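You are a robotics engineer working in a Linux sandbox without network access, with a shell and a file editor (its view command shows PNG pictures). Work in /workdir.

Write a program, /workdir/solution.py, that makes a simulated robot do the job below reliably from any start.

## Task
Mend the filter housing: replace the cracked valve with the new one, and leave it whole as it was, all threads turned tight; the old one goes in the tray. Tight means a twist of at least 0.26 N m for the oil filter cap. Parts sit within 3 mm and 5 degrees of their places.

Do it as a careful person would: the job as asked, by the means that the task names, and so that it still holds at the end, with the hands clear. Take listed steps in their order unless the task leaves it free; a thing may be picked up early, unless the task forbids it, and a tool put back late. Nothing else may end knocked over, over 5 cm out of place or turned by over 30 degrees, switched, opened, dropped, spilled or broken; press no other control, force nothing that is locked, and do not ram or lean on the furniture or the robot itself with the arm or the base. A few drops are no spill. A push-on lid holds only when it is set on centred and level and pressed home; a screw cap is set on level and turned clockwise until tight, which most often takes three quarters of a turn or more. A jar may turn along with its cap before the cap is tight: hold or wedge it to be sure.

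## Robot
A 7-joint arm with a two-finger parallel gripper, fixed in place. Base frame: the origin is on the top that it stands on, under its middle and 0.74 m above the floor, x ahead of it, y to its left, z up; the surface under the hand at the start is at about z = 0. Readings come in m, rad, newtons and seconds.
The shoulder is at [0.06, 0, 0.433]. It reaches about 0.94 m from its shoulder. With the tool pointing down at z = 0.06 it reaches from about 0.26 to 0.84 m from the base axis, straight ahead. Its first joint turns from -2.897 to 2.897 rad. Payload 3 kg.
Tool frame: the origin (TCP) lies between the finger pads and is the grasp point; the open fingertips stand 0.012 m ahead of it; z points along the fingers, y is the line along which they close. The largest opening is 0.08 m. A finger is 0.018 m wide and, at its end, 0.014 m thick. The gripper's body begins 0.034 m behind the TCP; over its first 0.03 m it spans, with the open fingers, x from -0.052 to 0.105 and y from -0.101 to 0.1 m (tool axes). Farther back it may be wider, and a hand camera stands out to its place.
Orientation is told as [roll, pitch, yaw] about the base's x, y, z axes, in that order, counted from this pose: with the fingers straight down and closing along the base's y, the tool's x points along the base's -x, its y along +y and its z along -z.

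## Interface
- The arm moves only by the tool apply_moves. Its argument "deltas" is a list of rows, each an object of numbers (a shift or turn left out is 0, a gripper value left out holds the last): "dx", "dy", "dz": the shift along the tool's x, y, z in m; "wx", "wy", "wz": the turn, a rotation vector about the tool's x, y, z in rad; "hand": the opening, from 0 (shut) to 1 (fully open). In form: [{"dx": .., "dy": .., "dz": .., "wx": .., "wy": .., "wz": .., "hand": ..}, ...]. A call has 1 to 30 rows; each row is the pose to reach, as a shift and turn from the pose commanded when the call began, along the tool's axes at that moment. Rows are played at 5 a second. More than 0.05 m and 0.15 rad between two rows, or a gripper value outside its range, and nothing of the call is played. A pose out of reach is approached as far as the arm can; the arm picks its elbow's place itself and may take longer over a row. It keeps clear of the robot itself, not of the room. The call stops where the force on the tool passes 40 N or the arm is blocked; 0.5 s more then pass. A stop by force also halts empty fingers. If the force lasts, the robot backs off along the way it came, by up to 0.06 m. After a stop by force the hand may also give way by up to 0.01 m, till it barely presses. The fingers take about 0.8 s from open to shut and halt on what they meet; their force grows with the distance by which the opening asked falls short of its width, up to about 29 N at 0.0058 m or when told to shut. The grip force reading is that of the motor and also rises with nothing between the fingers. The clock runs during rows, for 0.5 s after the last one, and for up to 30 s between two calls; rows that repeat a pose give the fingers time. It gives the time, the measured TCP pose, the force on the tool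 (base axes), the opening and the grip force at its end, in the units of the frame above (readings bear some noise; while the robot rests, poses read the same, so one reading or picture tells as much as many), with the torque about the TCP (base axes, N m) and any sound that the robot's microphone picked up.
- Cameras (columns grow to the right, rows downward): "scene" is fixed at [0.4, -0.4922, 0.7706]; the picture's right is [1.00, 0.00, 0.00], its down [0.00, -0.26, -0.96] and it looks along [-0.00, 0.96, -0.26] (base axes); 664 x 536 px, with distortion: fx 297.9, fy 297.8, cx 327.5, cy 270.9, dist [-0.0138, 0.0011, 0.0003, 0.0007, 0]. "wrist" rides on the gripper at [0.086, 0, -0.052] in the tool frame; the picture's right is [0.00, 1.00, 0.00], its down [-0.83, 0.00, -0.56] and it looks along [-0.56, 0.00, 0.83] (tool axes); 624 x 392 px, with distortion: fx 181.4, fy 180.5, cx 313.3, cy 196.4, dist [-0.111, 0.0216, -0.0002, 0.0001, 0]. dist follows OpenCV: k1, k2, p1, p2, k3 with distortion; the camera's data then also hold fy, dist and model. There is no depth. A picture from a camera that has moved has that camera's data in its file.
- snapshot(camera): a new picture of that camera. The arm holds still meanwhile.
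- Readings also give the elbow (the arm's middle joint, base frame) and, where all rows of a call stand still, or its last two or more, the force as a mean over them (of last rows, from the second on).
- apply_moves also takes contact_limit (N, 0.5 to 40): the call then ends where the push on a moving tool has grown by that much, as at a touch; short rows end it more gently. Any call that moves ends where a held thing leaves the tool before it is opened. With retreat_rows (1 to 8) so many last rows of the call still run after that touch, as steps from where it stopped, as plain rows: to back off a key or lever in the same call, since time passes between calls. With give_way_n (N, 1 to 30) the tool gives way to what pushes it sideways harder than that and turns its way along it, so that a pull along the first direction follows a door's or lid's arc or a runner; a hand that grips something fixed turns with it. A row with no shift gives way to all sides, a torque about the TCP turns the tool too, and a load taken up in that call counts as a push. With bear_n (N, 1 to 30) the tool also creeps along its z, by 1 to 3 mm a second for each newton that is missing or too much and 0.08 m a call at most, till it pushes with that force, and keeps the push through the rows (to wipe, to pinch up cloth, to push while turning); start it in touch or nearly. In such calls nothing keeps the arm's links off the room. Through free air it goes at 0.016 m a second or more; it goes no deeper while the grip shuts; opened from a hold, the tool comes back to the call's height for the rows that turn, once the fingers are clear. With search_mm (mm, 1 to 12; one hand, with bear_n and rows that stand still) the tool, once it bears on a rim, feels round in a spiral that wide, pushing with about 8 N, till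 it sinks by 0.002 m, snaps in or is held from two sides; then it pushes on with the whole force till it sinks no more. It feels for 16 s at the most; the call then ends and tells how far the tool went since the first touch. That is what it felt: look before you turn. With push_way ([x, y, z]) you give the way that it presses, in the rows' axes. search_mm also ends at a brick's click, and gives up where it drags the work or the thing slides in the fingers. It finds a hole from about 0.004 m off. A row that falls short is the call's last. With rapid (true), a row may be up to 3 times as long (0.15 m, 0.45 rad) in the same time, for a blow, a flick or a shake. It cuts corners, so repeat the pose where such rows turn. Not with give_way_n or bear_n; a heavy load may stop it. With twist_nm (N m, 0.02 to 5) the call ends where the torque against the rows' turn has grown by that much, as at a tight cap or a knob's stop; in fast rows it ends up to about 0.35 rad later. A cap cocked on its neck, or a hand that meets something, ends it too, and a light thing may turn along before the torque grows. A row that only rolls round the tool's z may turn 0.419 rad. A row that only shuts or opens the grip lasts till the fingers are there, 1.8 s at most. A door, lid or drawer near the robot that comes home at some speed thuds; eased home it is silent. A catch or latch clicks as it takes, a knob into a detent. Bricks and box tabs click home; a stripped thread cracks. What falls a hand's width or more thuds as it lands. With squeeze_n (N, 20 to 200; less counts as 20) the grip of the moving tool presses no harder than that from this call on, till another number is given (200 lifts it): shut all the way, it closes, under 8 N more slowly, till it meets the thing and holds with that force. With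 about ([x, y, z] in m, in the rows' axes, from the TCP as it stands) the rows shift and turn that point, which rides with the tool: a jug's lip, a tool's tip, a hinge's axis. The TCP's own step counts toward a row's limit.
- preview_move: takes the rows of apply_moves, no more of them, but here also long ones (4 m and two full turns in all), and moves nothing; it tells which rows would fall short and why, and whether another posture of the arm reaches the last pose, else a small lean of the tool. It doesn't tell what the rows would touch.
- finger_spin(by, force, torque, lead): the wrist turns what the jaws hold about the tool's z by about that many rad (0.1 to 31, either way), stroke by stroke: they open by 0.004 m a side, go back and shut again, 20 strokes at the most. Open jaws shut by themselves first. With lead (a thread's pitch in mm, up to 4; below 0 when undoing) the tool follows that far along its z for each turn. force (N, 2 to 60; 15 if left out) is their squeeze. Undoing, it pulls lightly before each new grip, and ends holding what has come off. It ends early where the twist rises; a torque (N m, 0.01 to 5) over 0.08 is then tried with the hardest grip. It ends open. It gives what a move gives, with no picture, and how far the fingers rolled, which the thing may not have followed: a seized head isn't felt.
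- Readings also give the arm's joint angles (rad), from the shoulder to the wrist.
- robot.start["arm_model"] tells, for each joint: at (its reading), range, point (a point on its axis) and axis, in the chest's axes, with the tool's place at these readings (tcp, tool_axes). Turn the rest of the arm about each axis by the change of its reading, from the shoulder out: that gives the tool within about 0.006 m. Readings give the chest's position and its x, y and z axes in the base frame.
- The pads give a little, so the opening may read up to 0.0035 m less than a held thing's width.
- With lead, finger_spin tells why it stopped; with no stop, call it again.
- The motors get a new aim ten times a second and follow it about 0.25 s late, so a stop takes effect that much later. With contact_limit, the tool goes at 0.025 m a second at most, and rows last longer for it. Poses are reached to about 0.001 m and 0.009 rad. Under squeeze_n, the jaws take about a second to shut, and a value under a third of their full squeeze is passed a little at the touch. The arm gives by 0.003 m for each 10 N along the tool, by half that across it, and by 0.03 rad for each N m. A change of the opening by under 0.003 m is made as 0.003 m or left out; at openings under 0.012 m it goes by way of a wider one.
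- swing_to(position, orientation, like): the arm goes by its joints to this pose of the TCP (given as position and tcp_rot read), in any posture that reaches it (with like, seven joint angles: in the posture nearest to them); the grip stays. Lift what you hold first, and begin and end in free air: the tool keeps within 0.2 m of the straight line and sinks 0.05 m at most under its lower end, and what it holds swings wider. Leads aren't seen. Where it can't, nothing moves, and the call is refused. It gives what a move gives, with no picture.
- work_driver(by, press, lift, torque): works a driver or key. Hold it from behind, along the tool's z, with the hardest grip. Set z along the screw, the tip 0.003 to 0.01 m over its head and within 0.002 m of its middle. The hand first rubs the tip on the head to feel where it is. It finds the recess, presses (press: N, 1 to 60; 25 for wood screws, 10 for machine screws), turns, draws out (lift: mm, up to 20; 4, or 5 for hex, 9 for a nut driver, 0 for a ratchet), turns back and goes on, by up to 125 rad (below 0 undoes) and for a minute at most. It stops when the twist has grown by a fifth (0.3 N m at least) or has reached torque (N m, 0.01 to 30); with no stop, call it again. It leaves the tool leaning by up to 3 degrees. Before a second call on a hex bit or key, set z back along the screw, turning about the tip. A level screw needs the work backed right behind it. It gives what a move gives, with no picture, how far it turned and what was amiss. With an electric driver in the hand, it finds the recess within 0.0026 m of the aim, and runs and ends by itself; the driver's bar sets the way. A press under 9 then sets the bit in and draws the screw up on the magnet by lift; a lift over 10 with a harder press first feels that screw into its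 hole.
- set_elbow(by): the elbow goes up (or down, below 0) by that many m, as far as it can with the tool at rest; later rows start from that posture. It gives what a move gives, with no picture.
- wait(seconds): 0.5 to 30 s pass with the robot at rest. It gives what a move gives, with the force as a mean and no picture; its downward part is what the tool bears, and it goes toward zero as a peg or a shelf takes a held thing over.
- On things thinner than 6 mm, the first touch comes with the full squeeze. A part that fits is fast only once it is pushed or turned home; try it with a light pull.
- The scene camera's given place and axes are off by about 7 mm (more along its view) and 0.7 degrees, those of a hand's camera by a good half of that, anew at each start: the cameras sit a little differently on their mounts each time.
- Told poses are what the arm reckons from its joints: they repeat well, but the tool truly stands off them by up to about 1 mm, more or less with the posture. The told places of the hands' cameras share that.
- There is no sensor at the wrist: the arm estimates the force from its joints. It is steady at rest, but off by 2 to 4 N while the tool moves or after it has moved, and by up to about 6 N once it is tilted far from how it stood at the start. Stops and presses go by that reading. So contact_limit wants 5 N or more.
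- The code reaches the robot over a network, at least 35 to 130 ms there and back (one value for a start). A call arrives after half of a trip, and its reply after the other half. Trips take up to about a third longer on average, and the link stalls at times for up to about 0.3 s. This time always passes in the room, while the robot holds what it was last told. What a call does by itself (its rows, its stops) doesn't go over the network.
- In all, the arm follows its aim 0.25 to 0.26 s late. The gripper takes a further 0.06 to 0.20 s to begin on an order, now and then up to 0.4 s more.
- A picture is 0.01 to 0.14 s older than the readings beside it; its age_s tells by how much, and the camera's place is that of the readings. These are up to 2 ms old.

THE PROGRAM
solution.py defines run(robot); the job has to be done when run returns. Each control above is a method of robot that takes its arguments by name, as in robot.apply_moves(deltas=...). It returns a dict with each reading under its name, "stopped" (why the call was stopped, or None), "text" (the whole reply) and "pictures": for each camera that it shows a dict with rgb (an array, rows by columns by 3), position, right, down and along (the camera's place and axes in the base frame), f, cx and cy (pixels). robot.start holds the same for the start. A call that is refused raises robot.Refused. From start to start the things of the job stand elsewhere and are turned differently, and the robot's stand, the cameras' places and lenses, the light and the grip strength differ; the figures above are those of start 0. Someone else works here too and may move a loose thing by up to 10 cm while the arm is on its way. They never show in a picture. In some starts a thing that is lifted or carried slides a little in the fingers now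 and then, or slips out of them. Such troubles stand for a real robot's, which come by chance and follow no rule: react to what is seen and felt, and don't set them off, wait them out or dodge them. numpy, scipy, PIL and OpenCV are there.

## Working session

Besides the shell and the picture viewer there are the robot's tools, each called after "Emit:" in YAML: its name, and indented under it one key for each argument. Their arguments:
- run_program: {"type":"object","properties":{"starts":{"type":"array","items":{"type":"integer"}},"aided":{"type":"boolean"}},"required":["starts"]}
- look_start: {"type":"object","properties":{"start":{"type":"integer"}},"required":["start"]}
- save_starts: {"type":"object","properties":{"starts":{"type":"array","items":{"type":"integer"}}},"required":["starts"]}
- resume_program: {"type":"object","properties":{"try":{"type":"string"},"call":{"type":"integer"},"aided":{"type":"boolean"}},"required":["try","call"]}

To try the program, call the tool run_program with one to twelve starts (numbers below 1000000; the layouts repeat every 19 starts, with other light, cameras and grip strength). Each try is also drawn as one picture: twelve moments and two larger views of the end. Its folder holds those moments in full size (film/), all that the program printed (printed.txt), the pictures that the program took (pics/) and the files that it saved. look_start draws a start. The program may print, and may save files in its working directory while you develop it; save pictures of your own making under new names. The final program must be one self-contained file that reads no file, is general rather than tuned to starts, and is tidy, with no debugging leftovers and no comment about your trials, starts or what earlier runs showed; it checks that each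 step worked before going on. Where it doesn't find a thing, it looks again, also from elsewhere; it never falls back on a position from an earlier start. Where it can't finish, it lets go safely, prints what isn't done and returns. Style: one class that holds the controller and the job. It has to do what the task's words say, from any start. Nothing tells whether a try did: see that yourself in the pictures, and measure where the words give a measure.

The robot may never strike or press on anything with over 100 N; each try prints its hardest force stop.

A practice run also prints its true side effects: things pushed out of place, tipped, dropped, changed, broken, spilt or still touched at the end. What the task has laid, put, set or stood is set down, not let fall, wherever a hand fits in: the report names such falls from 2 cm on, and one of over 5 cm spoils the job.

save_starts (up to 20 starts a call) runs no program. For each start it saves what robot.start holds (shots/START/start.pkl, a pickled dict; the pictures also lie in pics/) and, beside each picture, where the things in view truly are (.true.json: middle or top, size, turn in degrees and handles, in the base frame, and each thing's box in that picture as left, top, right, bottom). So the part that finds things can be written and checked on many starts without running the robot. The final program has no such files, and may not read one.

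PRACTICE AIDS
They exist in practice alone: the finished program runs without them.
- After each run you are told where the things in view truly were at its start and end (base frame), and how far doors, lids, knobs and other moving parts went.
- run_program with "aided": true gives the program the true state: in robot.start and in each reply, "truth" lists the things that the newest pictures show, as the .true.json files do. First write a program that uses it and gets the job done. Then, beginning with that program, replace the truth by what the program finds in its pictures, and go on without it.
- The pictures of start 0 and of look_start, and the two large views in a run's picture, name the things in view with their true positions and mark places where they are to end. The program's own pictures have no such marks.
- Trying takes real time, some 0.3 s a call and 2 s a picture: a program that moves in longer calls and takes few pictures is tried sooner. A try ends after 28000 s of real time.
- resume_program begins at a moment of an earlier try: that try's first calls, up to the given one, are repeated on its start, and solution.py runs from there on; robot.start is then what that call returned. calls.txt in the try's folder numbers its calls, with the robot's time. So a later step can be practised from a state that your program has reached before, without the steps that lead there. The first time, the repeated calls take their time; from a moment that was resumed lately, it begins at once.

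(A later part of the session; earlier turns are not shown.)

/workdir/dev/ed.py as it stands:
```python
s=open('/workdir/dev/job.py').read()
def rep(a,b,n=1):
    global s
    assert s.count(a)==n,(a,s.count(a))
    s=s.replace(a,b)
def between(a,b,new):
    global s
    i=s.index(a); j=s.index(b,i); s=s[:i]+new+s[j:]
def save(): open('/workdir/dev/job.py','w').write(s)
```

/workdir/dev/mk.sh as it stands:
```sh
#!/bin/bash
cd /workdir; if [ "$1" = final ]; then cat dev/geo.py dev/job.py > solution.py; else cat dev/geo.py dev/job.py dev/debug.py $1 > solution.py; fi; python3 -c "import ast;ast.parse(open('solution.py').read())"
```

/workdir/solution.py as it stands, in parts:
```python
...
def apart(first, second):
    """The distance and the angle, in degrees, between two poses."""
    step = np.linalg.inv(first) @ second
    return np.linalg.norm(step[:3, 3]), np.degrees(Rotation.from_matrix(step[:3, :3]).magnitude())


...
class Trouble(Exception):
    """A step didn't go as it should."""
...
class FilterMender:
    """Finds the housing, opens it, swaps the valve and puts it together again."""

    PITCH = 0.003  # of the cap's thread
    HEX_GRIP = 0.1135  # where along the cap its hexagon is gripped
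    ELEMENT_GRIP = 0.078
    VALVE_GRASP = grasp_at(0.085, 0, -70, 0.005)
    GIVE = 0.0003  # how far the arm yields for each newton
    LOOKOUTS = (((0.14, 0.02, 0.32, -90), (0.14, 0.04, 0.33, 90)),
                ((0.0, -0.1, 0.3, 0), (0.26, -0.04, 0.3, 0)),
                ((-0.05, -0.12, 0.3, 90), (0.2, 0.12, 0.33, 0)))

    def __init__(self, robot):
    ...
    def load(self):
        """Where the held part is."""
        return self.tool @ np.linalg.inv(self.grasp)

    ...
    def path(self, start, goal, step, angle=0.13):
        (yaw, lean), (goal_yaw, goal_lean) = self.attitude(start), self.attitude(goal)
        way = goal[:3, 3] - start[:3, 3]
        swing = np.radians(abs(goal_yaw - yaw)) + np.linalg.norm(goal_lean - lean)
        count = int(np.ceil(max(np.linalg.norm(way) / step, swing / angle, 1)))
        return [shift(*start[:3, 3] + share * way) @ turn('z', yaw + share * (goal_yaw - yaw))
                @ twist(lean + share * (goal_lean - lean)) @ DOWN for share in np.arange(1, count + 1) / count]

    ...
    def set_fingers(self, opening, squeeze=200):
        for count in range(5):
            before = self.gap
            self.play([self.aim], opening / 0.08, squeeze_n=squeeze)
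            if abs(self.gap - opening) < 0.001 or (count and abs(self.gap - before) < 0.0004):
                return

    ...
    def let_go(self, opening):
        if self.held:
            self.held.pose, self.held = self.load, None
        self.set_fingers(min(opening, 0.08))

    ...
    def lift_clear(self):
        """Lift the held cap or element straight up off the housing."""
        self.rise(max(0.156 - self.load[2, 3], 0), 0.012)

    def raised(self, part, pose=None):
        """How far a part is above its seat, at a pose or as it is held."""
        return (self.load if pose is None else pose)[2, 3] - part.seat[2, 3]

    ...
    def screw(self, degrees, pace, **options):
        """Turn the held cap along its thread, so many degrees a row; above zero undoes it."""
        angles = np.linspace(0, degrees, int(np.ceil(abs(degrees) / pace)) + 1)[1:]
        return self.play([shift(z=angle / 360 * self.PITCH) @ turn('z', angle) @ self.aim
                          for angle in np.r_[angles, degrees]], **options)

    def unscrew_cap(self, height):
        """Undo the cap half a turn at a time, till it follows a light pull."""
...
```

View /workdir/runs/045_start117/film.png

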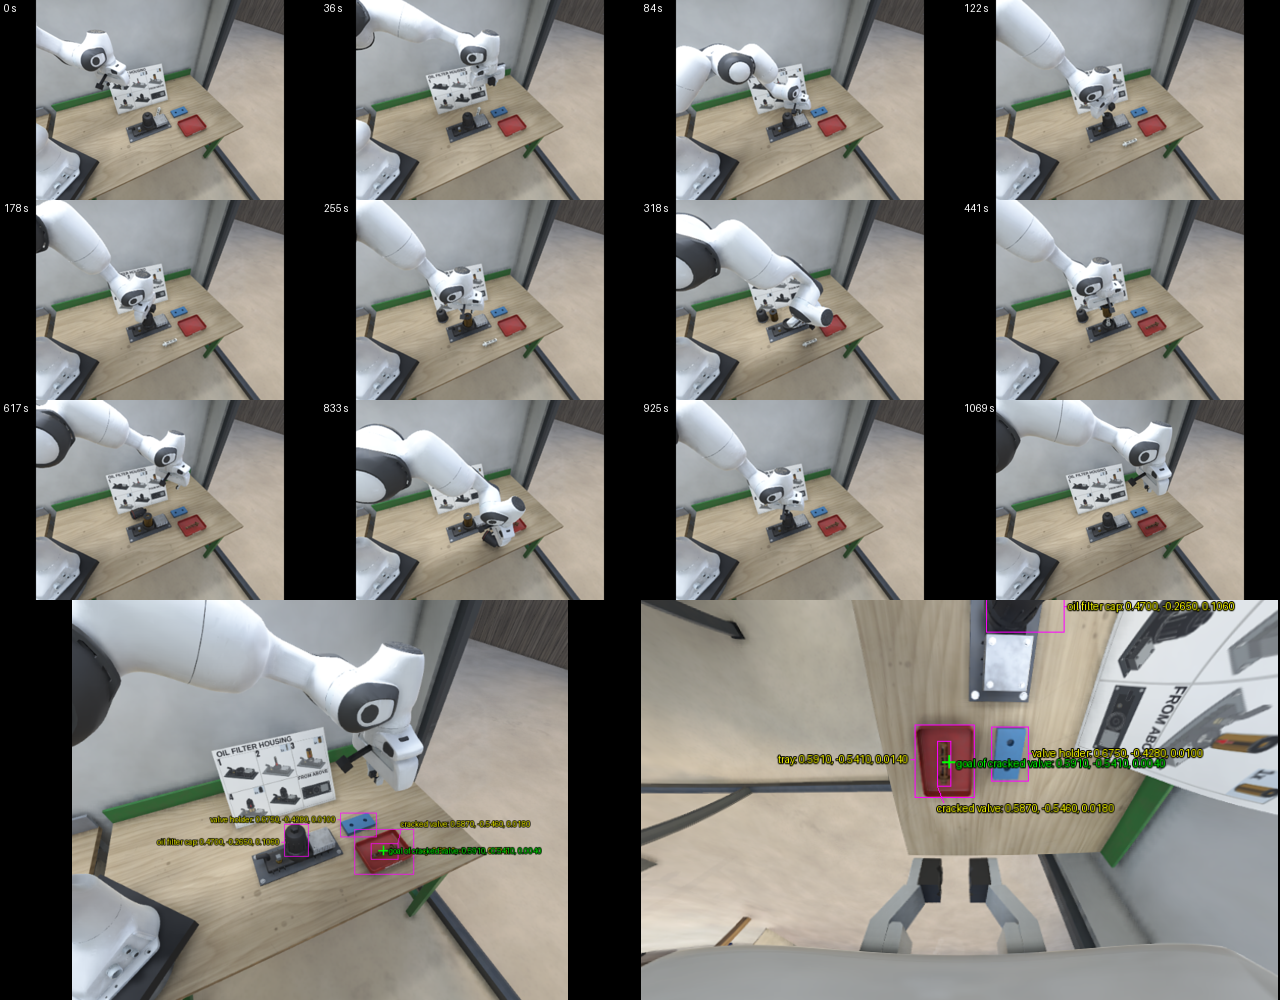

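```bash
cd /workdir; python3 - <<'EOF'
import glob,re,numpy as np
rows=[]
for d in sorted(glob.glob('runs/039_*')+glob.glob('runs/040_*')+glob.glob('runs/044_*')+glob.glob('runs/035_*')):
    L=open(d+'/log.txt').read().split('\n')
    idx=[i for i,l in enumerate(L) if 'screw<tighten' in l]
    if not idx: continue
    tz=lambda l: float(re.search(r'Tz(-?[\d.]+)',l).group(1))
    last=idx[-1]; first=last
    while first-1 in idx: first-=1
    after=[tz(l) for l in L[last+1:last+3] if 'let_go' in l]
    rows.append((max(tz(l) for l in L[first:last+1]), after[-1] if after else np.nan, last-first+1, len(idx)-(last-first+1)))
A=np.array(rows); print(len(A)); print('peak',np.sort(A[:,0])); print('after release',np.sort(A[:,1])); print('peak-after',np.sort(A[:,0]-A[:,1]).round(2)); print('steps',np.sort(A[:,2]), 'false stops',A[:,3].sum())
EOF
sed -n '/def screw_cap_down/,/# ---/p' dev/job.py; sed -n '/def fit_cap/,$p' dev/job.py
```

```text
37
peak [0.31 0.48 0.52 0.52 0.54 0.54 0.57 0.58 0.58 0.6  0.61 0.62 0.62 0.62
 0.62 0.64 0.65 0.65 0.65 0.65 0.66 0.68 0.68 0.7  0.71 0.72 0.74 0.74
 0.75 0.76 0.76 0.77 0.78 0.81 0.82 0.83 0.88]
after release [-0.28 -0.12 -0.1  -0.09 -0.09 -0.07 -0.07 -0.06 -0.06 -0.05 -0.05 -0.02
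 -0.01 -0.01  0.    0.01  0.02  0.02  0.03  0.03  0.03  0.04  0.05  0.05
  0.05  0.06  0.06  0.08  0.1   0.1   0.11  0.11  0.14  0.21  0.23  0.24
  0.26]
peak-after [0.48 0.51 0.53 0.54 0.56 0.57 0.57 0.57 0.58 0.58 0.59 0.6  0.6  0.61
 0.61 0.61 0.62 0.62 0.62 0.62 0.63 0.64 0.64 0.65 0.65 0.66 0.66 0.67
 0.68 0.71 0.73 0.73 0.73 0.73 0.74 0.78 0.79]
steps [ 1.  2.  2.  2.  3.  3.  3.  3.  3.  3.  5.  5.  5.  6.  6.  6.  6.  6.
  6.  7.  7.  7.  7.  7.  7.  7.  7.  8.  8.  8.  8.  9.  9.  9. 10. 11.
 11.] false stops 14.0
    def screw_cap_down(self, height):
        """Do the cap up half a turn at a time; a light grip slips before the thread can strip."""
        home = self.cap.seat[2, 3]
        for _ in range(14):
            self.grip_cap(height, -1, 22)
            start = self.tool
            self.play([shift(z=-0.001) @ self.aim])
            stiff = self.screw(-180, 4 if height < home + 0.003 else 7.4, twist_nm=0.45)
            height += self.tool[2, 3] - start[2, 3]
            tight = stiff and self.tighten()
            self.let_go(self.cap.opening)
            if tight:
                return
        raise Trouble('the cap does not get tight')

    def tighten(self):
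        """Turn on in small steps; tells whether the cap came to its stop, where its flats prise the fingers apart."""
        on_flats = min(self.gap, self.held_gap)
        for _ in range(14):
            self.screw(-2, 2)
            if self.reply['wrist_torque'][2] > 1.0 or self.gap > on_flats + 0.0006:
                return True
        return False

    # ------------------------------------------------------------ steps
    def fit_cap(self):
        cap = self.cap
        top = cap.seat[2, 3] + cap.length
        if self.on_housing(cap) and self.raised(cap, cap.pose) > 0.025:
            self.remove_cap()
        if not self.on_housing(cap):
            self.hang_cap()
        height = self.probe(top + 0.025, top - 0.004)
        self.rise(0.01)
        if height < top + 0.012:
            self.screw_cap_down(height - cap.length)
            self.rise(0.03)
            height = self.probe(top + 0.012, top - 0.004)
            self.rise(0.02)
        if height > top + 0.002:
            self.unscrew_cap(height - cap.length)
            raise Trouble('the cap did not go down its thread')

    def recover(self):
        """Put down whatever is held, get the hand clear, and take stock."""
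        if self.held:
            with suppress(Trouble):
                self.set_fingers(0)  # a stop also halts the fingers, which would hide that they are empty
        if not self.held:
            self.let_go(max(self.gap, 0.03))
            self.rise(max(0.3 - self.tool[2, 3], 0.02))
        elif self.grasp[2, 2] > -0.6:
            self.rise(0.04)
            self.lay_down()
        else:
            if np.hypot(*self.load[:2, 3]) < 0.02:
                self.lift_clear()
            self.park()
        if self.lost:
            part, last_held = self.lost
            if part is self.cap:
                part.yaw = heading(last_held[:3, 0])
            self.look_for(part, last_held)
            self.lost = None
        elif self.cap.pose is not None:
            self.take_stock()

    def attempt(self, step):
        """Try a step a few times; tells whether it got done."""
        for count in range(8):
            try:
                if count:
                    self.recover()
                step()
                return True
            except (Trouble, self.robot.Refused) as trouble:
                print(f'{step.__name__}: {trouble}')
                if isinstance(trouble, NoRoom):
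                    self.ruled_out.clear()
        return False

    def withdraw(self):
        """Set down anything that is still held, at the worst on what lies below it, and lift the hand clear."""
        with suppress(Trouble, self.robot.Refused):
            if self.held:
                self.recover()
        with suppress(Trouble, self.robot.Refused):
            if self.held:
                self.feel(shift(z=-self.tool[2, 3]) @ self.aim, 0.002)
        with suppress(Trouble, self.robot.Refused):
            self.let_go(self.gap + 0.015)
            self.rise(0.06)

    def run(self):
        steps = [self.find_housing, self.lay_out_valve, self.remove_cap, self.remove_element, self.remove_valve,
                 self.fit_valve, self.fit_element, self.fit_cap, self.stow_old_valve]
        while steps and self.attempt(steps[0]):
            steps.pop(0)
        self.withdraw()
        if steps:
            print('Not done:', ', '.join(step.__name__.replace('_', ' ') for step in steps))


def run(robot):
    FilterMender(robot).run()
```

```bash
cd /workdir; cat > /tmp/e9.py <<'EOF'
import sys; sys.path.insert(0,'/workdir/dev')
from ed import *
rep('''    HEX_GRIP = 0.1135''','''    TIGHT = 0.36  # N m: the twist asked for, and some more for the reading's error
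    HEX_GRIP = 0.1135''')
between('''            tight = stiff and self.tighten()''','''    # ------------------------------------------------------------ steps''','''            peak = self.tighten() if stiff else None
            self.let_go(self.cap.opening)
            if peak is not None and (twist_felt := peak - self.reply['wrist_torque'][2]) > self.TIGHT:
                print(f'The cap was tightened with {twist_felt:.2f} N m.')
                return
        raise Trouble('the cap does not get tight')

    def tighten(self):
        """Turn on in small steps to the cap's stop, where its flats prise the fingers apart.

        Gives the highest torque that was read, or None if there was no stop.
        """
        on_flats, peak = min(self.gap, self.held_gap), -np.inf
        for _ in range(14):
            self.screw(-2, 2)
            peak = max(peak, self.reply['wrist_torque'][2])
            if peak > 1.0 or self.gap > on_flats + 0.0006:
                return peak
        return None

''')
rep('''            self.unscrew_cap(height - cap.length)
            raise Trouble''','''            self.unscrew_cap(height - cap.length)
            self.lift_clear()
            raise Trouble''')
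rep('''                self.set_fingers(0)  # a stop also halts the fingers, which would hide that they are empty
        if not self.held:
            self.let_go(max(self.gap, 0.03))
''','''                self.set_fingers(0)  # a stop also halts the fingers, which would hide that they are empty
        if self.held is self.cap and np.hypot(*self.load[:2, 3]) < 0.01 and self.raised(self.cap) < 0.02:
            self.let_go(self.cap.opening)  # it may still be on its thread
        if not self.held:
            self.let_go(max(self.gap, 0.03))
''')
rep('''        """Try a step a few times; tells whether it got done."""''','''        """Try a step a few times, whatever goes wrong in it; tells whether it got done."""''')
rep("except (Trouble, self.robot.Refused) as trouble:","except Exception as trouble:")
save()
EOF
python3 /tmp/e9.py; dev/mk.sh final; awk 'length>120' solution.py; diff dev/solution_045.py solution.py | head -80
```

```text
414a415
>     TIGHT = 0.36  # N m: the twist asked for, and some more for the reading's error
1307c1308
<             tight = stiff and self.tighten()
---
>             peak = self.tighten() if stiff else None
1309c1310,1311
<             if tight:
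---
>             if peak is not None and (twist_felt := peak - self.reply['wrist_torque'][2]) > self.TIGHT:
>                 print(f'The cap was tightened with {twist_felt:.2f} N m.')
1314,1315c1316,1320
<         """Turn on in small steps; tells whether the cap came to its stop, where its flats prise the fingers apart."""
<         on_flats = min(self.gap, self.held_gap)
---
>         """Turn on in small steps to the cap's stop, where its flats prise the fingers apart.
> 
>         Gives the highest torque that was read, or None if there was no stop.
>         """
>         on_flats, peak = min(self.gap, self.held_gap), -np.inf
1318,1320c1323,1326
<             if self.reply['wrist_torque'][2] > 1.0 or self.gap > on_flats + 0.0006:
<                 return True
<         return False
---
>             peak = max(peak, self.reply['wrist_torque'][2])
>             if peak > 1.0 or self.gap > on_flats + 0.0006:
>                 return peak
>         return None
1506a1513
>             self.lift_clear()
1513a1521,1522
>         if self.held is self.cap and np.hypot(*self.load[:2, 3]) < 0.01 and self.raised(self.cap) < 0.02:
>             self.let_go(self.cap.opening)  # it may still be on its thread
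1534c1543
<         """Try a step a few times; tells whether it got done."""
---
>         """Try a step a few times, whatever goes wrong in it; tells whether it got done."""
1541c1550
<             except (Trouble, self.robot.Refused) as trouble:
---
>             except Exception as trouble:
```

Emit:
run_program:
  starts: [119,120,121,122,123,124,125,126,127,128,129,130]
  aided: false

```text
start 119: the program ran to its end; ended at 688 s after 331 calls; force stops 0; side effects: none; picture: runs/046_start119/film.png
truly, at the start (base frame, m): new valve middle [0.492, 0.362, 0.013], turned 14.0 degrees; oil filter cap middle [0.336, 0.4, 0.106], turned 45.0 degrees; scrap tray top [0.611, 0.52, 0.004], turned 45.0 degrees; leaflet middle [0.282, 0.62, 0.133], turned 44.0 degrees
truly, at the end (base frame, m): oil filter cap middle [0.336, 0.4, 0.106], turned 44.0 degrees; cracked valve middle [0.605, 0.524, 0.017], turned 135.0 degrees; scrap tray top [0.612, 0.52, 0.004], turned 45.0 degrees; tray middle [0.612, 0.52, 0.014], turned 45.0 degrees; valve holder middle [0.498, 0.605, 0.01], turned 45.0 degrees; leaflet middle [0.282, 0.62, 0.133], turned 44.0 degrees
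The cap was tightened with 0.48 N m.

start 120: the program ran to its end; ended at 736 s after 368 calls; force stops 0; side effects: none; picture: runs/046_start120/film.png
truly, at the start (base frame, m): new valve middle [0.392, 0.422, 0.016], turned -99.0 degrees; oil filter cap middle [0.265, 0.329, 0.106], turned 45.0 degrees; scrap tray top [0.541, 0.449, 0.004], turned 45.0 degrees; tray middle [0.541, 0.449, 0.014], turned 45.0 degrees; valve holder middle [0.428, 0.534, 0.01], turned 45.0 degrees; leaflet middle [0.144, 0.517, 0.133], turned 43.0 degrees
truly, at the end (base frame, m): oil filter cap middle [0.265, 0.329, 0.106], turned 45.0 degrees; cracked valve middle [0.545, 0.445, 0.018], turned 135.0 degrees; scrap tray top [0.541, 0.449, 0.004], turned 45.0 degrees; tray middle [0.541, 0.449, 0.014], turned 45.0 degrees; valve holder middle [0.428, 0.534, 0.01], turned 45.0 degrees; leaflet middle [0.144, 0.517, 0.133], turned 43.0 degrees
fit_element: the arm was stopped: stopped in row 13: the force on the tool changed by as much as was asked; the commanded pose now lies on the row's line, as far along as the tool got
The cap was tightened with 0.63 N m.

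start 121: the program ran to its end; ended at 720 s after 355 calls; force stops 0; side effects: none; picture: runs/046_start121/film.png
truly, at the start (base frame, m): new valve middle [0.367, 0.552, 0.013], turned 39.0 degrees; oil filter cap middle [0.23, 0.435, 0.106], turned 45.0 degrees; scrap tray top [0.505, 0.555, 0.004], turned 45.0 degrees; leaflet middle [0.108, 0.685, 0.133], turned 44.0 degrees; valve holder middle [0.392, 0.64, 0.01], turned 45.0 degrees; tray middle [0.505, 0.555, 0.014], turned 45.0 degrees
truly, at the end (base frame, m): oil filter cap middle [0.23, 0.435, 0.106], turned 45.0 degrees; cracked valve middle [0.509, 0.551, 0.018], turned 135.0 degrees; scrap tray top [0.505, 0.555, 0.004], turned 45.0 degrees; tray middle [0.505, 0.555, 0.014], turned 45.0 degrees; valve holder middle [0.392, 0.64, 0.01], turned 45.0 degrees; leaflet middle [0.108, 0.685, 0.133], turned 44.0 degrees
The cap was tightened with 0.67 N m.

start 122: the program ran to its end; ended at 719 s after 343 calls; force stops 0; side effects: none; picture: runs/046_start122/film.png
truly, at the start (base frame, m): new valve middle [0.466, 0.466, 0.013], turned -109.0 degrees; oil filter cap middle [0.3, 0.435, 0.106], turned 45.0 degrees; scrap tray top [0.576, 0.555, 0.004], turned 45.0 degrees; leaflet middle [0.19, 0.575, 0.133], turned 44.0 degrees
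truly, at the end (base frame, m): oil filter cap middle [0.3, 0.435, 0.106], turned 45.0 degrees; cracked valve middle [0.579, 0.551, 0.018], turned 135.0 degrees; scrap tray top [0.576, 0.555, 0.004], turned 45.0 degrees; tray middle [0.576, 0.555, 0.014], turned 45.0 degrees; valve holder middle [0.463, 0.64, 0.01], turned 45.0 degrees; leaflet middle [0.19, 0.575, 0.133], turned 44.0 degrees
The cap was tightened with 0.72 N m.

start 123: the program ran to its end; ended at 685 s after 336 calls; force stops 0; side effects: none; picture: runs/046_start123/film.png
truly, at the start (base frame, m): new valve middle [0.374, 0.616, 0.013], turned 42.0 degrees; oil filter cap middle [0.265, 0.47, 0.106], turned 45.0 degrees; scrap tray top [0.541, 0.591, 0.004], turned 45.0 degrees
truly, at the end (base frame, m): oil filter cap middle [0.265, 0.47, 0.106], turned 45.0 degrees; cracked valve middle [0.54, 0.59, 0.017], turned 135.0 degrees; scrap tray top [0.541, 0.591, 0.004], turned 45.0 degrees; tray middle [0.541, 0.591, 0.014], turned 45.0 degrees; valve holder middle [0.428, 0.675, 0.01], turned 45.0 degrees; leaflet middle [0.184, 0.715, 0.133], turned 47.0 degrees
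The cap was tightened with 0.62 N m.

start 124: the program ran to its end; ended at 816 s after 390 calls; force stops 0; side effects: none; picture: runs/046_start124/film.png
truly, at the start (base frame, m): new valve middle [0.334, 0.732, 0.013], turned 96.0 degrees; oil filter cap middle [0.265, 0.47, 0.106], turned 45.0 degrees; scrap tray top [0.541, 0.59, 0.004], turned 45.0 degrees; leaflet middle [0.009, 0.598, 0.133], turned 40.0 degrees
truly, at the end (base frame, m): oil filter cap middle [0.265, 0.47, 0.106], turned 45.0 degrees; cracked valve middle [0.536, 0.594, 0.018], turned 135.0 degrees; scrap tray top [0.541, 0.59, 0.004], turned 45.0 degrees; tray middle [0.541, 0.59, 0.014], turned 45.0 degrees; valve holder middle [0.428, 0.675, 0.01], turned 45.0 degrees
The cap was tightened with 0.59 N m.

start 125: the program ran to its end; ended at 889 s after 434 calls; force stops 0; side effects: none; picture: runs/046_start125/film.png
truly, at the start (base frame, m): new valve middle [0.299, 0.706, 0.013], turned 82.0 degrees; oil filter cap middle [0.265, 0.47, 0.106], turned 45.0 degrees; scrap tray top [0.541, 0.591, 0.004], turned 45.0 degrees; leaflet middle [0.085, 0.738, 0.133], turned 43.0 degrees
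truly, at the end (base frame, m): oil filter cap middle [0.265, 0.47, 0.106], turned -16.0 degrees; cracked valve middle [0.539, 0.589, 0.018], turned 134.0 degrees; scrap tray top [0.541, 0.591, 0.004], turned 45.0 degrees; tray middle [0.541, 0.591, 0.014], turned 45.0 degrees; valve holder middle [0.428, 0.675, 0.01], turned 45.0 degrees
fit_cap: the cap slipped out of the fingers
The cap was tightened with 0.60 N m.

start 126: the program ran to its end; ended at 794 s after 396 calls; force stops 0; side effects: none; picture: runs/046_start126/film.png
truly, at the start (base frame, m): new valve middle [0.069, -0.674, 0.013], turned -141.0 degrees; oil filter cap middle [0.145, -0.52, 0.106], turned -90.0 degrees; scrap tray top [0.035, -0.8, 0.004], turned -90.0 degrees
truly, at the end (base frame, m): oil filter cap middle [0.145, -0.52, 0.106], turned -91.0 degrees; cracked valve middle [0.037, -0.798, 0.018], turned -1.0 degrees; scrap tray top [0.034, -0.801, 0.004], turned -90.0 degrees; tray middle [0.034, -0.801, 0.014], turned -90.0 degrees; valve holder middle [0.175, -0.78, 0.01], turned -90.0 degrees
fit_valve: the new valve slipped out of the fingers
The cap was tightened with 0.66 N m.

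start 127: the program ran to its end; ended at 686 s after 338 calls; force stops 0; side effects: none; picture: runs/046_start127/film.png
truly, at the start (base frame, m): new valve middle [0.681, -0.409, 0.013], turned 15.0 degrees; oil filter cap middle [0.4, -0.265, 0.106], turned -45.0 degrees; scrap tray top [0.52, -0.541, 0.004], turned -45.0 degrees
truly, at the end (base frame, m): oil filter cap middle [0.4, -0.265, 0.106], turned -45.0 degrees; cracked valve middle [0.523, -0.537, 0.018], turned 45.0 degrees; scrap tray top [0.52, -0.541, 0.004], turned -45.0 degrees; tray middle [0.52, -0.541, 0.014], turned -45.0 degrees; valve holder middle [0.605, -0.428, 0.01], turned -45.0 degrees
The cap was tightened with 0.66 N m.

start 128: the program ran to its end; ended at 648 s after 326 calls; force stops 0; side effects: none; picture: runs/046_start128/film.png
truly, at the start (base frame, m): new valve middle [0.239, 0.609, 0.013], turned 112.0 degrees; oil filter cap middle [0.265, 0.47, 0.106], turned 45.0 degrees; scrap tray top [0.541, 0.59, 0.004], turned 45.0 degrees; leaflet middle [0.098, 0.691, 0.133], turned 45.0 degrees; valve holder middle [0.428, 0.675, 0.01], turned 45.0 degrees
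truly, at the end (base frame, m): oil filter cap middle [0.265, 0.47, 0.106], turned 45.0 degrees; cracked valve middle [0.545, 0.586, 0.018], turned 135.0 degrees; scrap tray top [0.541, 0.59, 0.004], turned 45.0 degrees; tray middle [0.541, 0.59, 0.014], turned 45.0 degrees; valve holder middle [0.428, 0.675, 0.01], turned 45.0 degrees
The cap was tightened with 0.57 N m.

start 129: the program ran to its end; ended at 756 s after 351 calls; force stops 0; side effects: none; picture: runs/046_start129/film.png
truly, at the start (base frame, m): new valve middle [0.342, 0.682, 0.013], turned -51.0 degrees; oil filter cap middle [0.265, 0.4, 0.106], turned 45.0 degrees; scrap tray top [0.541, 0.52, 0.004], turned 45.0 degrees
truly, at the end (base frame, m): oil filter cap middle [0.265, 0.4, 0.106], turned 44.0 degrees; cracked valve middle [0.535, 0.522, 0.018], turned 135.0 degrees; scrap tray top [0.541, 0.52, 0.004], turned 45.0 degrees; tray middle [0.541, 0.52, 0.014], turned 45.0 degrees; valve holder middle [0.428, 0.605, 0.01], turned 45.0 degrees
The cap was tightened with 0.51 N m.

start 130: the program ran to its end; ended at 762 s after 344 calls; force stops 0; side effects: none; picture: runs/046_start130/film.png
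truly, at the start (base frame, m): new valve middle [0.443, 0.472, 0.016], turned -164.0 degrees; oil filter cap middle [0.3, 0.435, 0.106], turned 45.0 degrees; scrap tray top [0.576, 0.555, 0.004], turned 45.0 degrees; leaflet middle [0.158, 0.607, 0.133], turned 36.0 degrees
truly, at the end (base frame, m): oil filter cap middle [0.3, 0.435, 0.106], turned 45.0 degrees; cracked valve middle [0.58, 0.552, 0.018], turned 136.0 degrees; scrap tray top [0.576, 0.555, 0.004], turned 45.0 degrees; tray middle [0.576, 0.555, 0.014], turned 45.0 degrees; valve holder middle [0.463, 0.64, 0.01], turned 45.0 degrees; leaflet middle [0.158, 0.607, 0.133], turned 36.0 degrees
The cap was tightened with 0.77 N m.
```

```bash
cd /workdir && ls runs | tail -15 && ls runs/046_start120 && wc -l solution.py && python3 -c "import ast;ast.parse(open('solution.py').read());print('ok')" && grep -n -i -E "truth|open\(|imwrite|pickle|debug|start [0-9]" solution.py; for s in 120 125 126; do echo == $s; cat runs/046_start$s/printed.txt; done
```

```text
045_start116
045_start117
045_start118
046_start119
046_start120
046_start121
046_start122
046_start123
046_start124
046_start125
046_start126
046_start127
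046_start128
046_start129
046_start130
calls.txt
film
film.png
pics
printed.txt
solution.py
1579 solution.py
ok
== 120
fit_element: the arm was stopped: stopped in row 13: the force on the tool changed by as much as was asked; the commanded pose now lies on the row's line, as far along as the tool got
The cap was tightened with 0.63 N m.
== 125
fit_cap: the cap slipped out of the fingers
The cap was tightened with 0.60 N m.
== 126
fit_valve: the new valve slipped out of the fingers
The cap was tightened with 0.66 N m.
```

View /workdir/runs/046_start125/film.png

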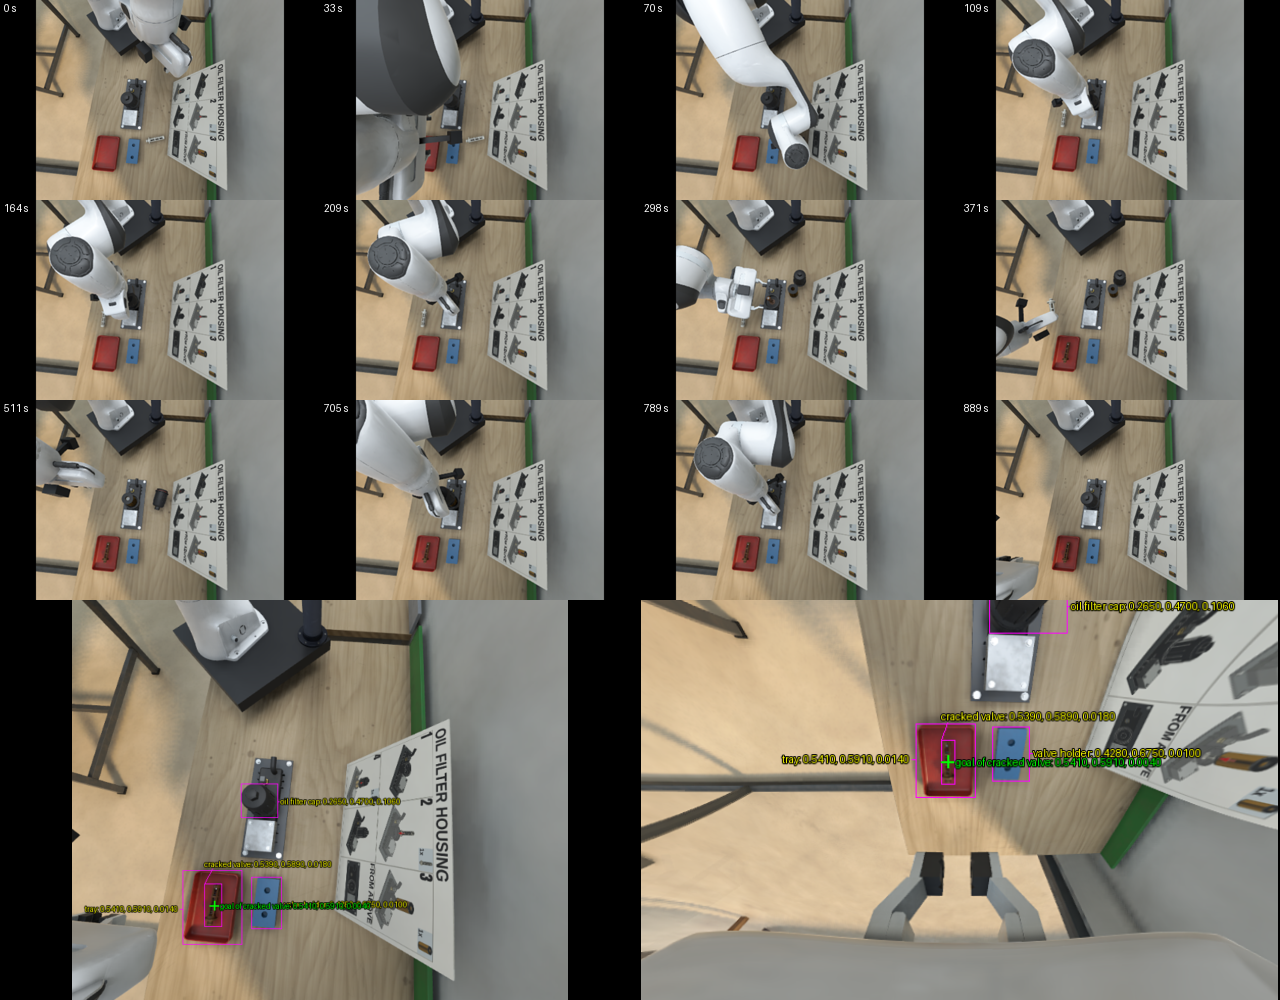

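View /workdir/runs/046_start120/film.png

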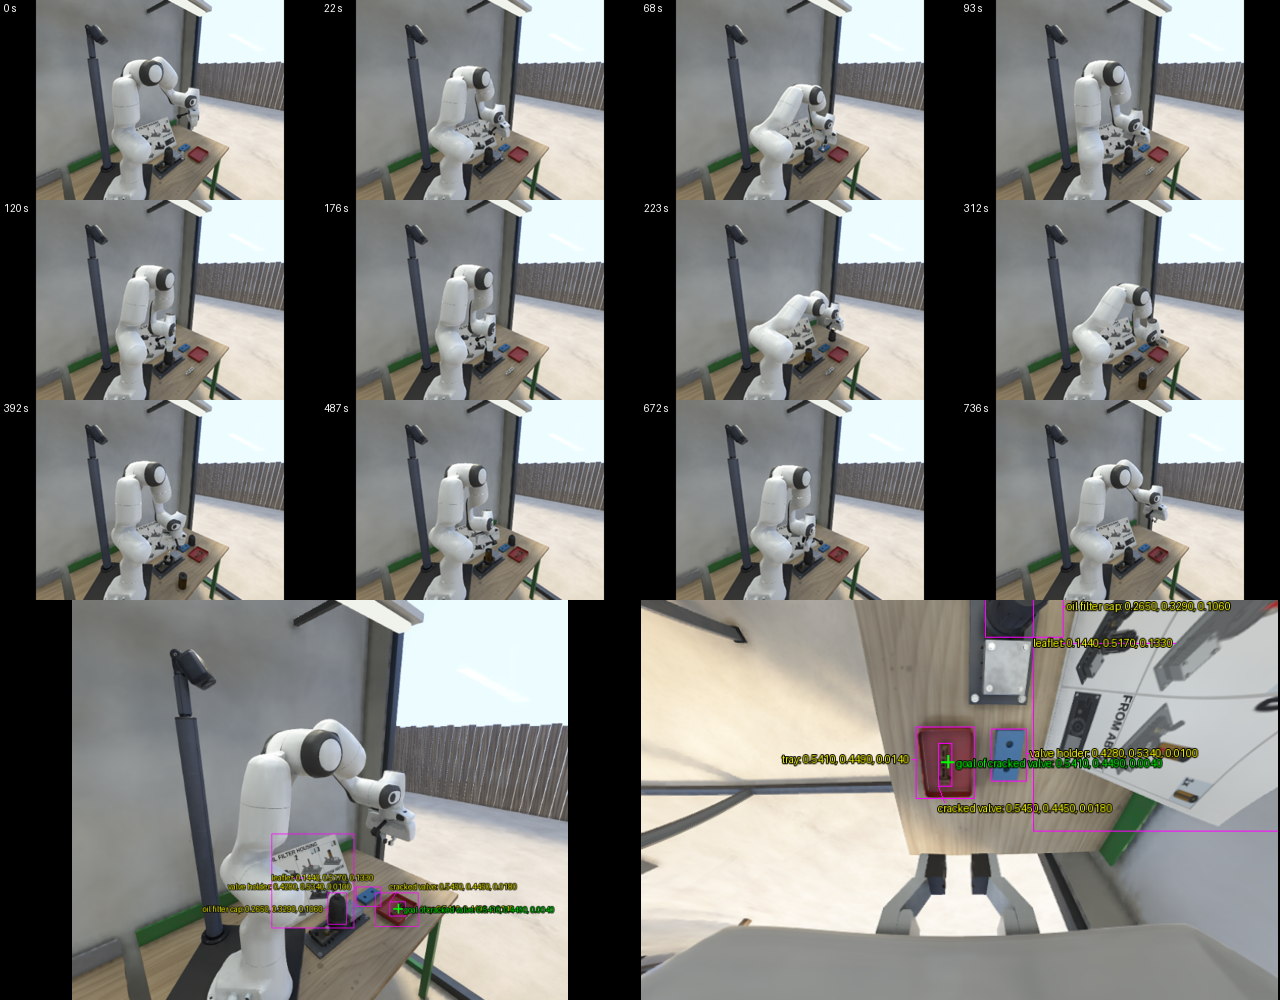

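View /workdir/runs/046_start126/film.png

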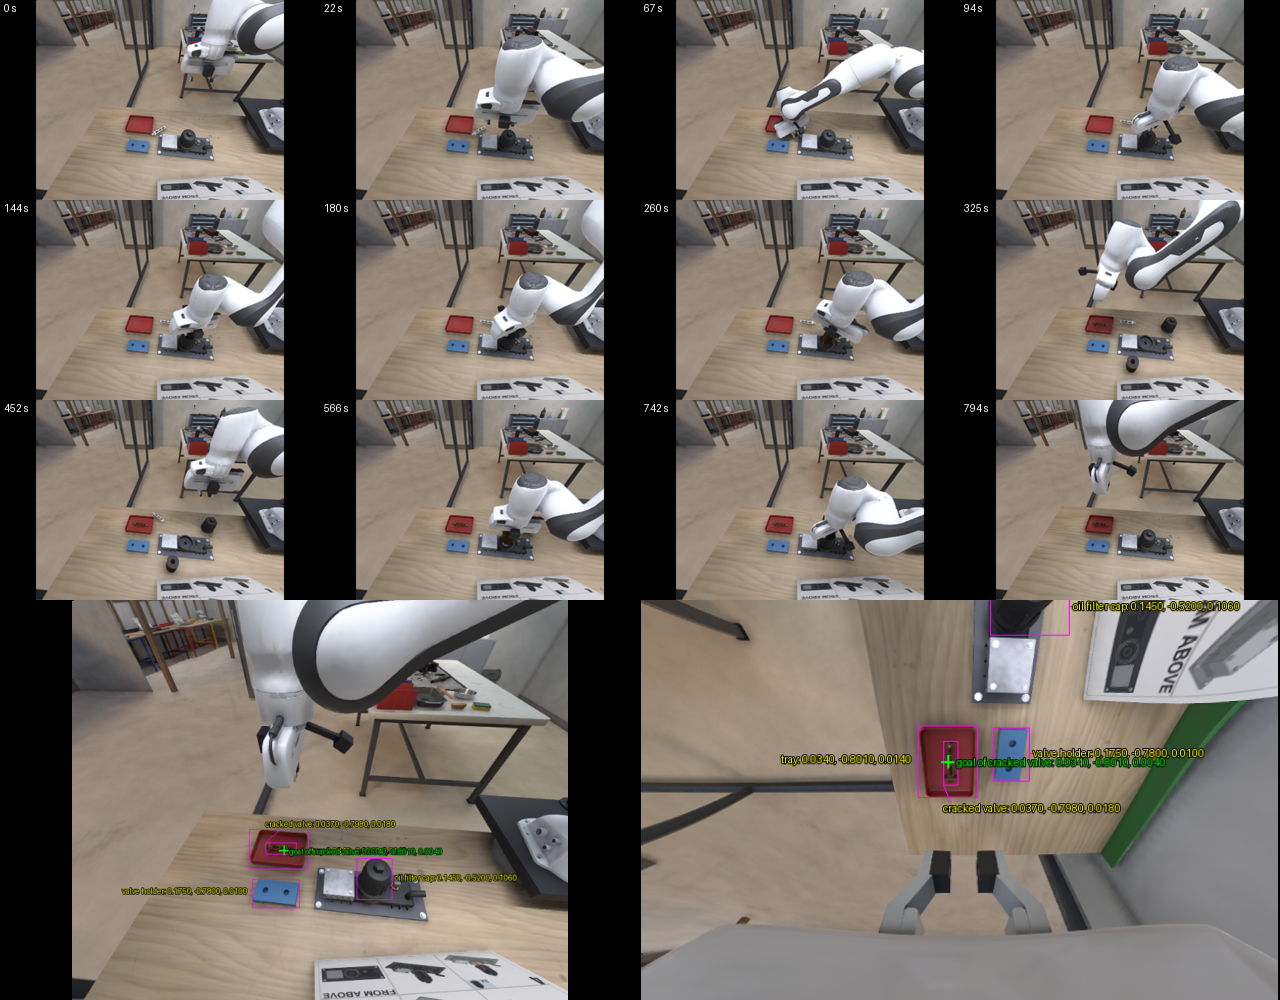

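```bash
cd /workdir && cmp solution.py runs/046_start130/solution.py && echo same; for s in $(seq 119 130); do echo "== $s: $(cat runs/046_start$s/printed.txt | cut -c1-110 | tr '\n' '|')"; done
```

```text
same
== 119: The cap was tightened with 0.48 N m.|
== 120: fit_element: the arm was stopped: stopped in row 13: the force on the tool changed by as much as was asked; th|The cap was tightened with 0.63 N m.|
== 121: The cap was tightened with 0.67 N m.|
== 122: The cap was tightened with 0.72 N m.|
== 123: The cap was tightened with 0.62 N m.|
== 124: The cap was tightened with 0.59 N m.|
== 125: fit_cap: the cap slipped out of the fingers|The cap was tightened with 0.60 N m.|
== 126: fit_valve: the new valve slipped out of the fingers|The cap was tightened with 0.66 N m.|
== 127: The cap was tightened with 0.66 N m.|
== 128: The cap was tightened with 0.57 N m.|
== 129: The cap was tightened with 0.51 N m.|
== 130: The cap was tightened with 0.77 N m.|
```

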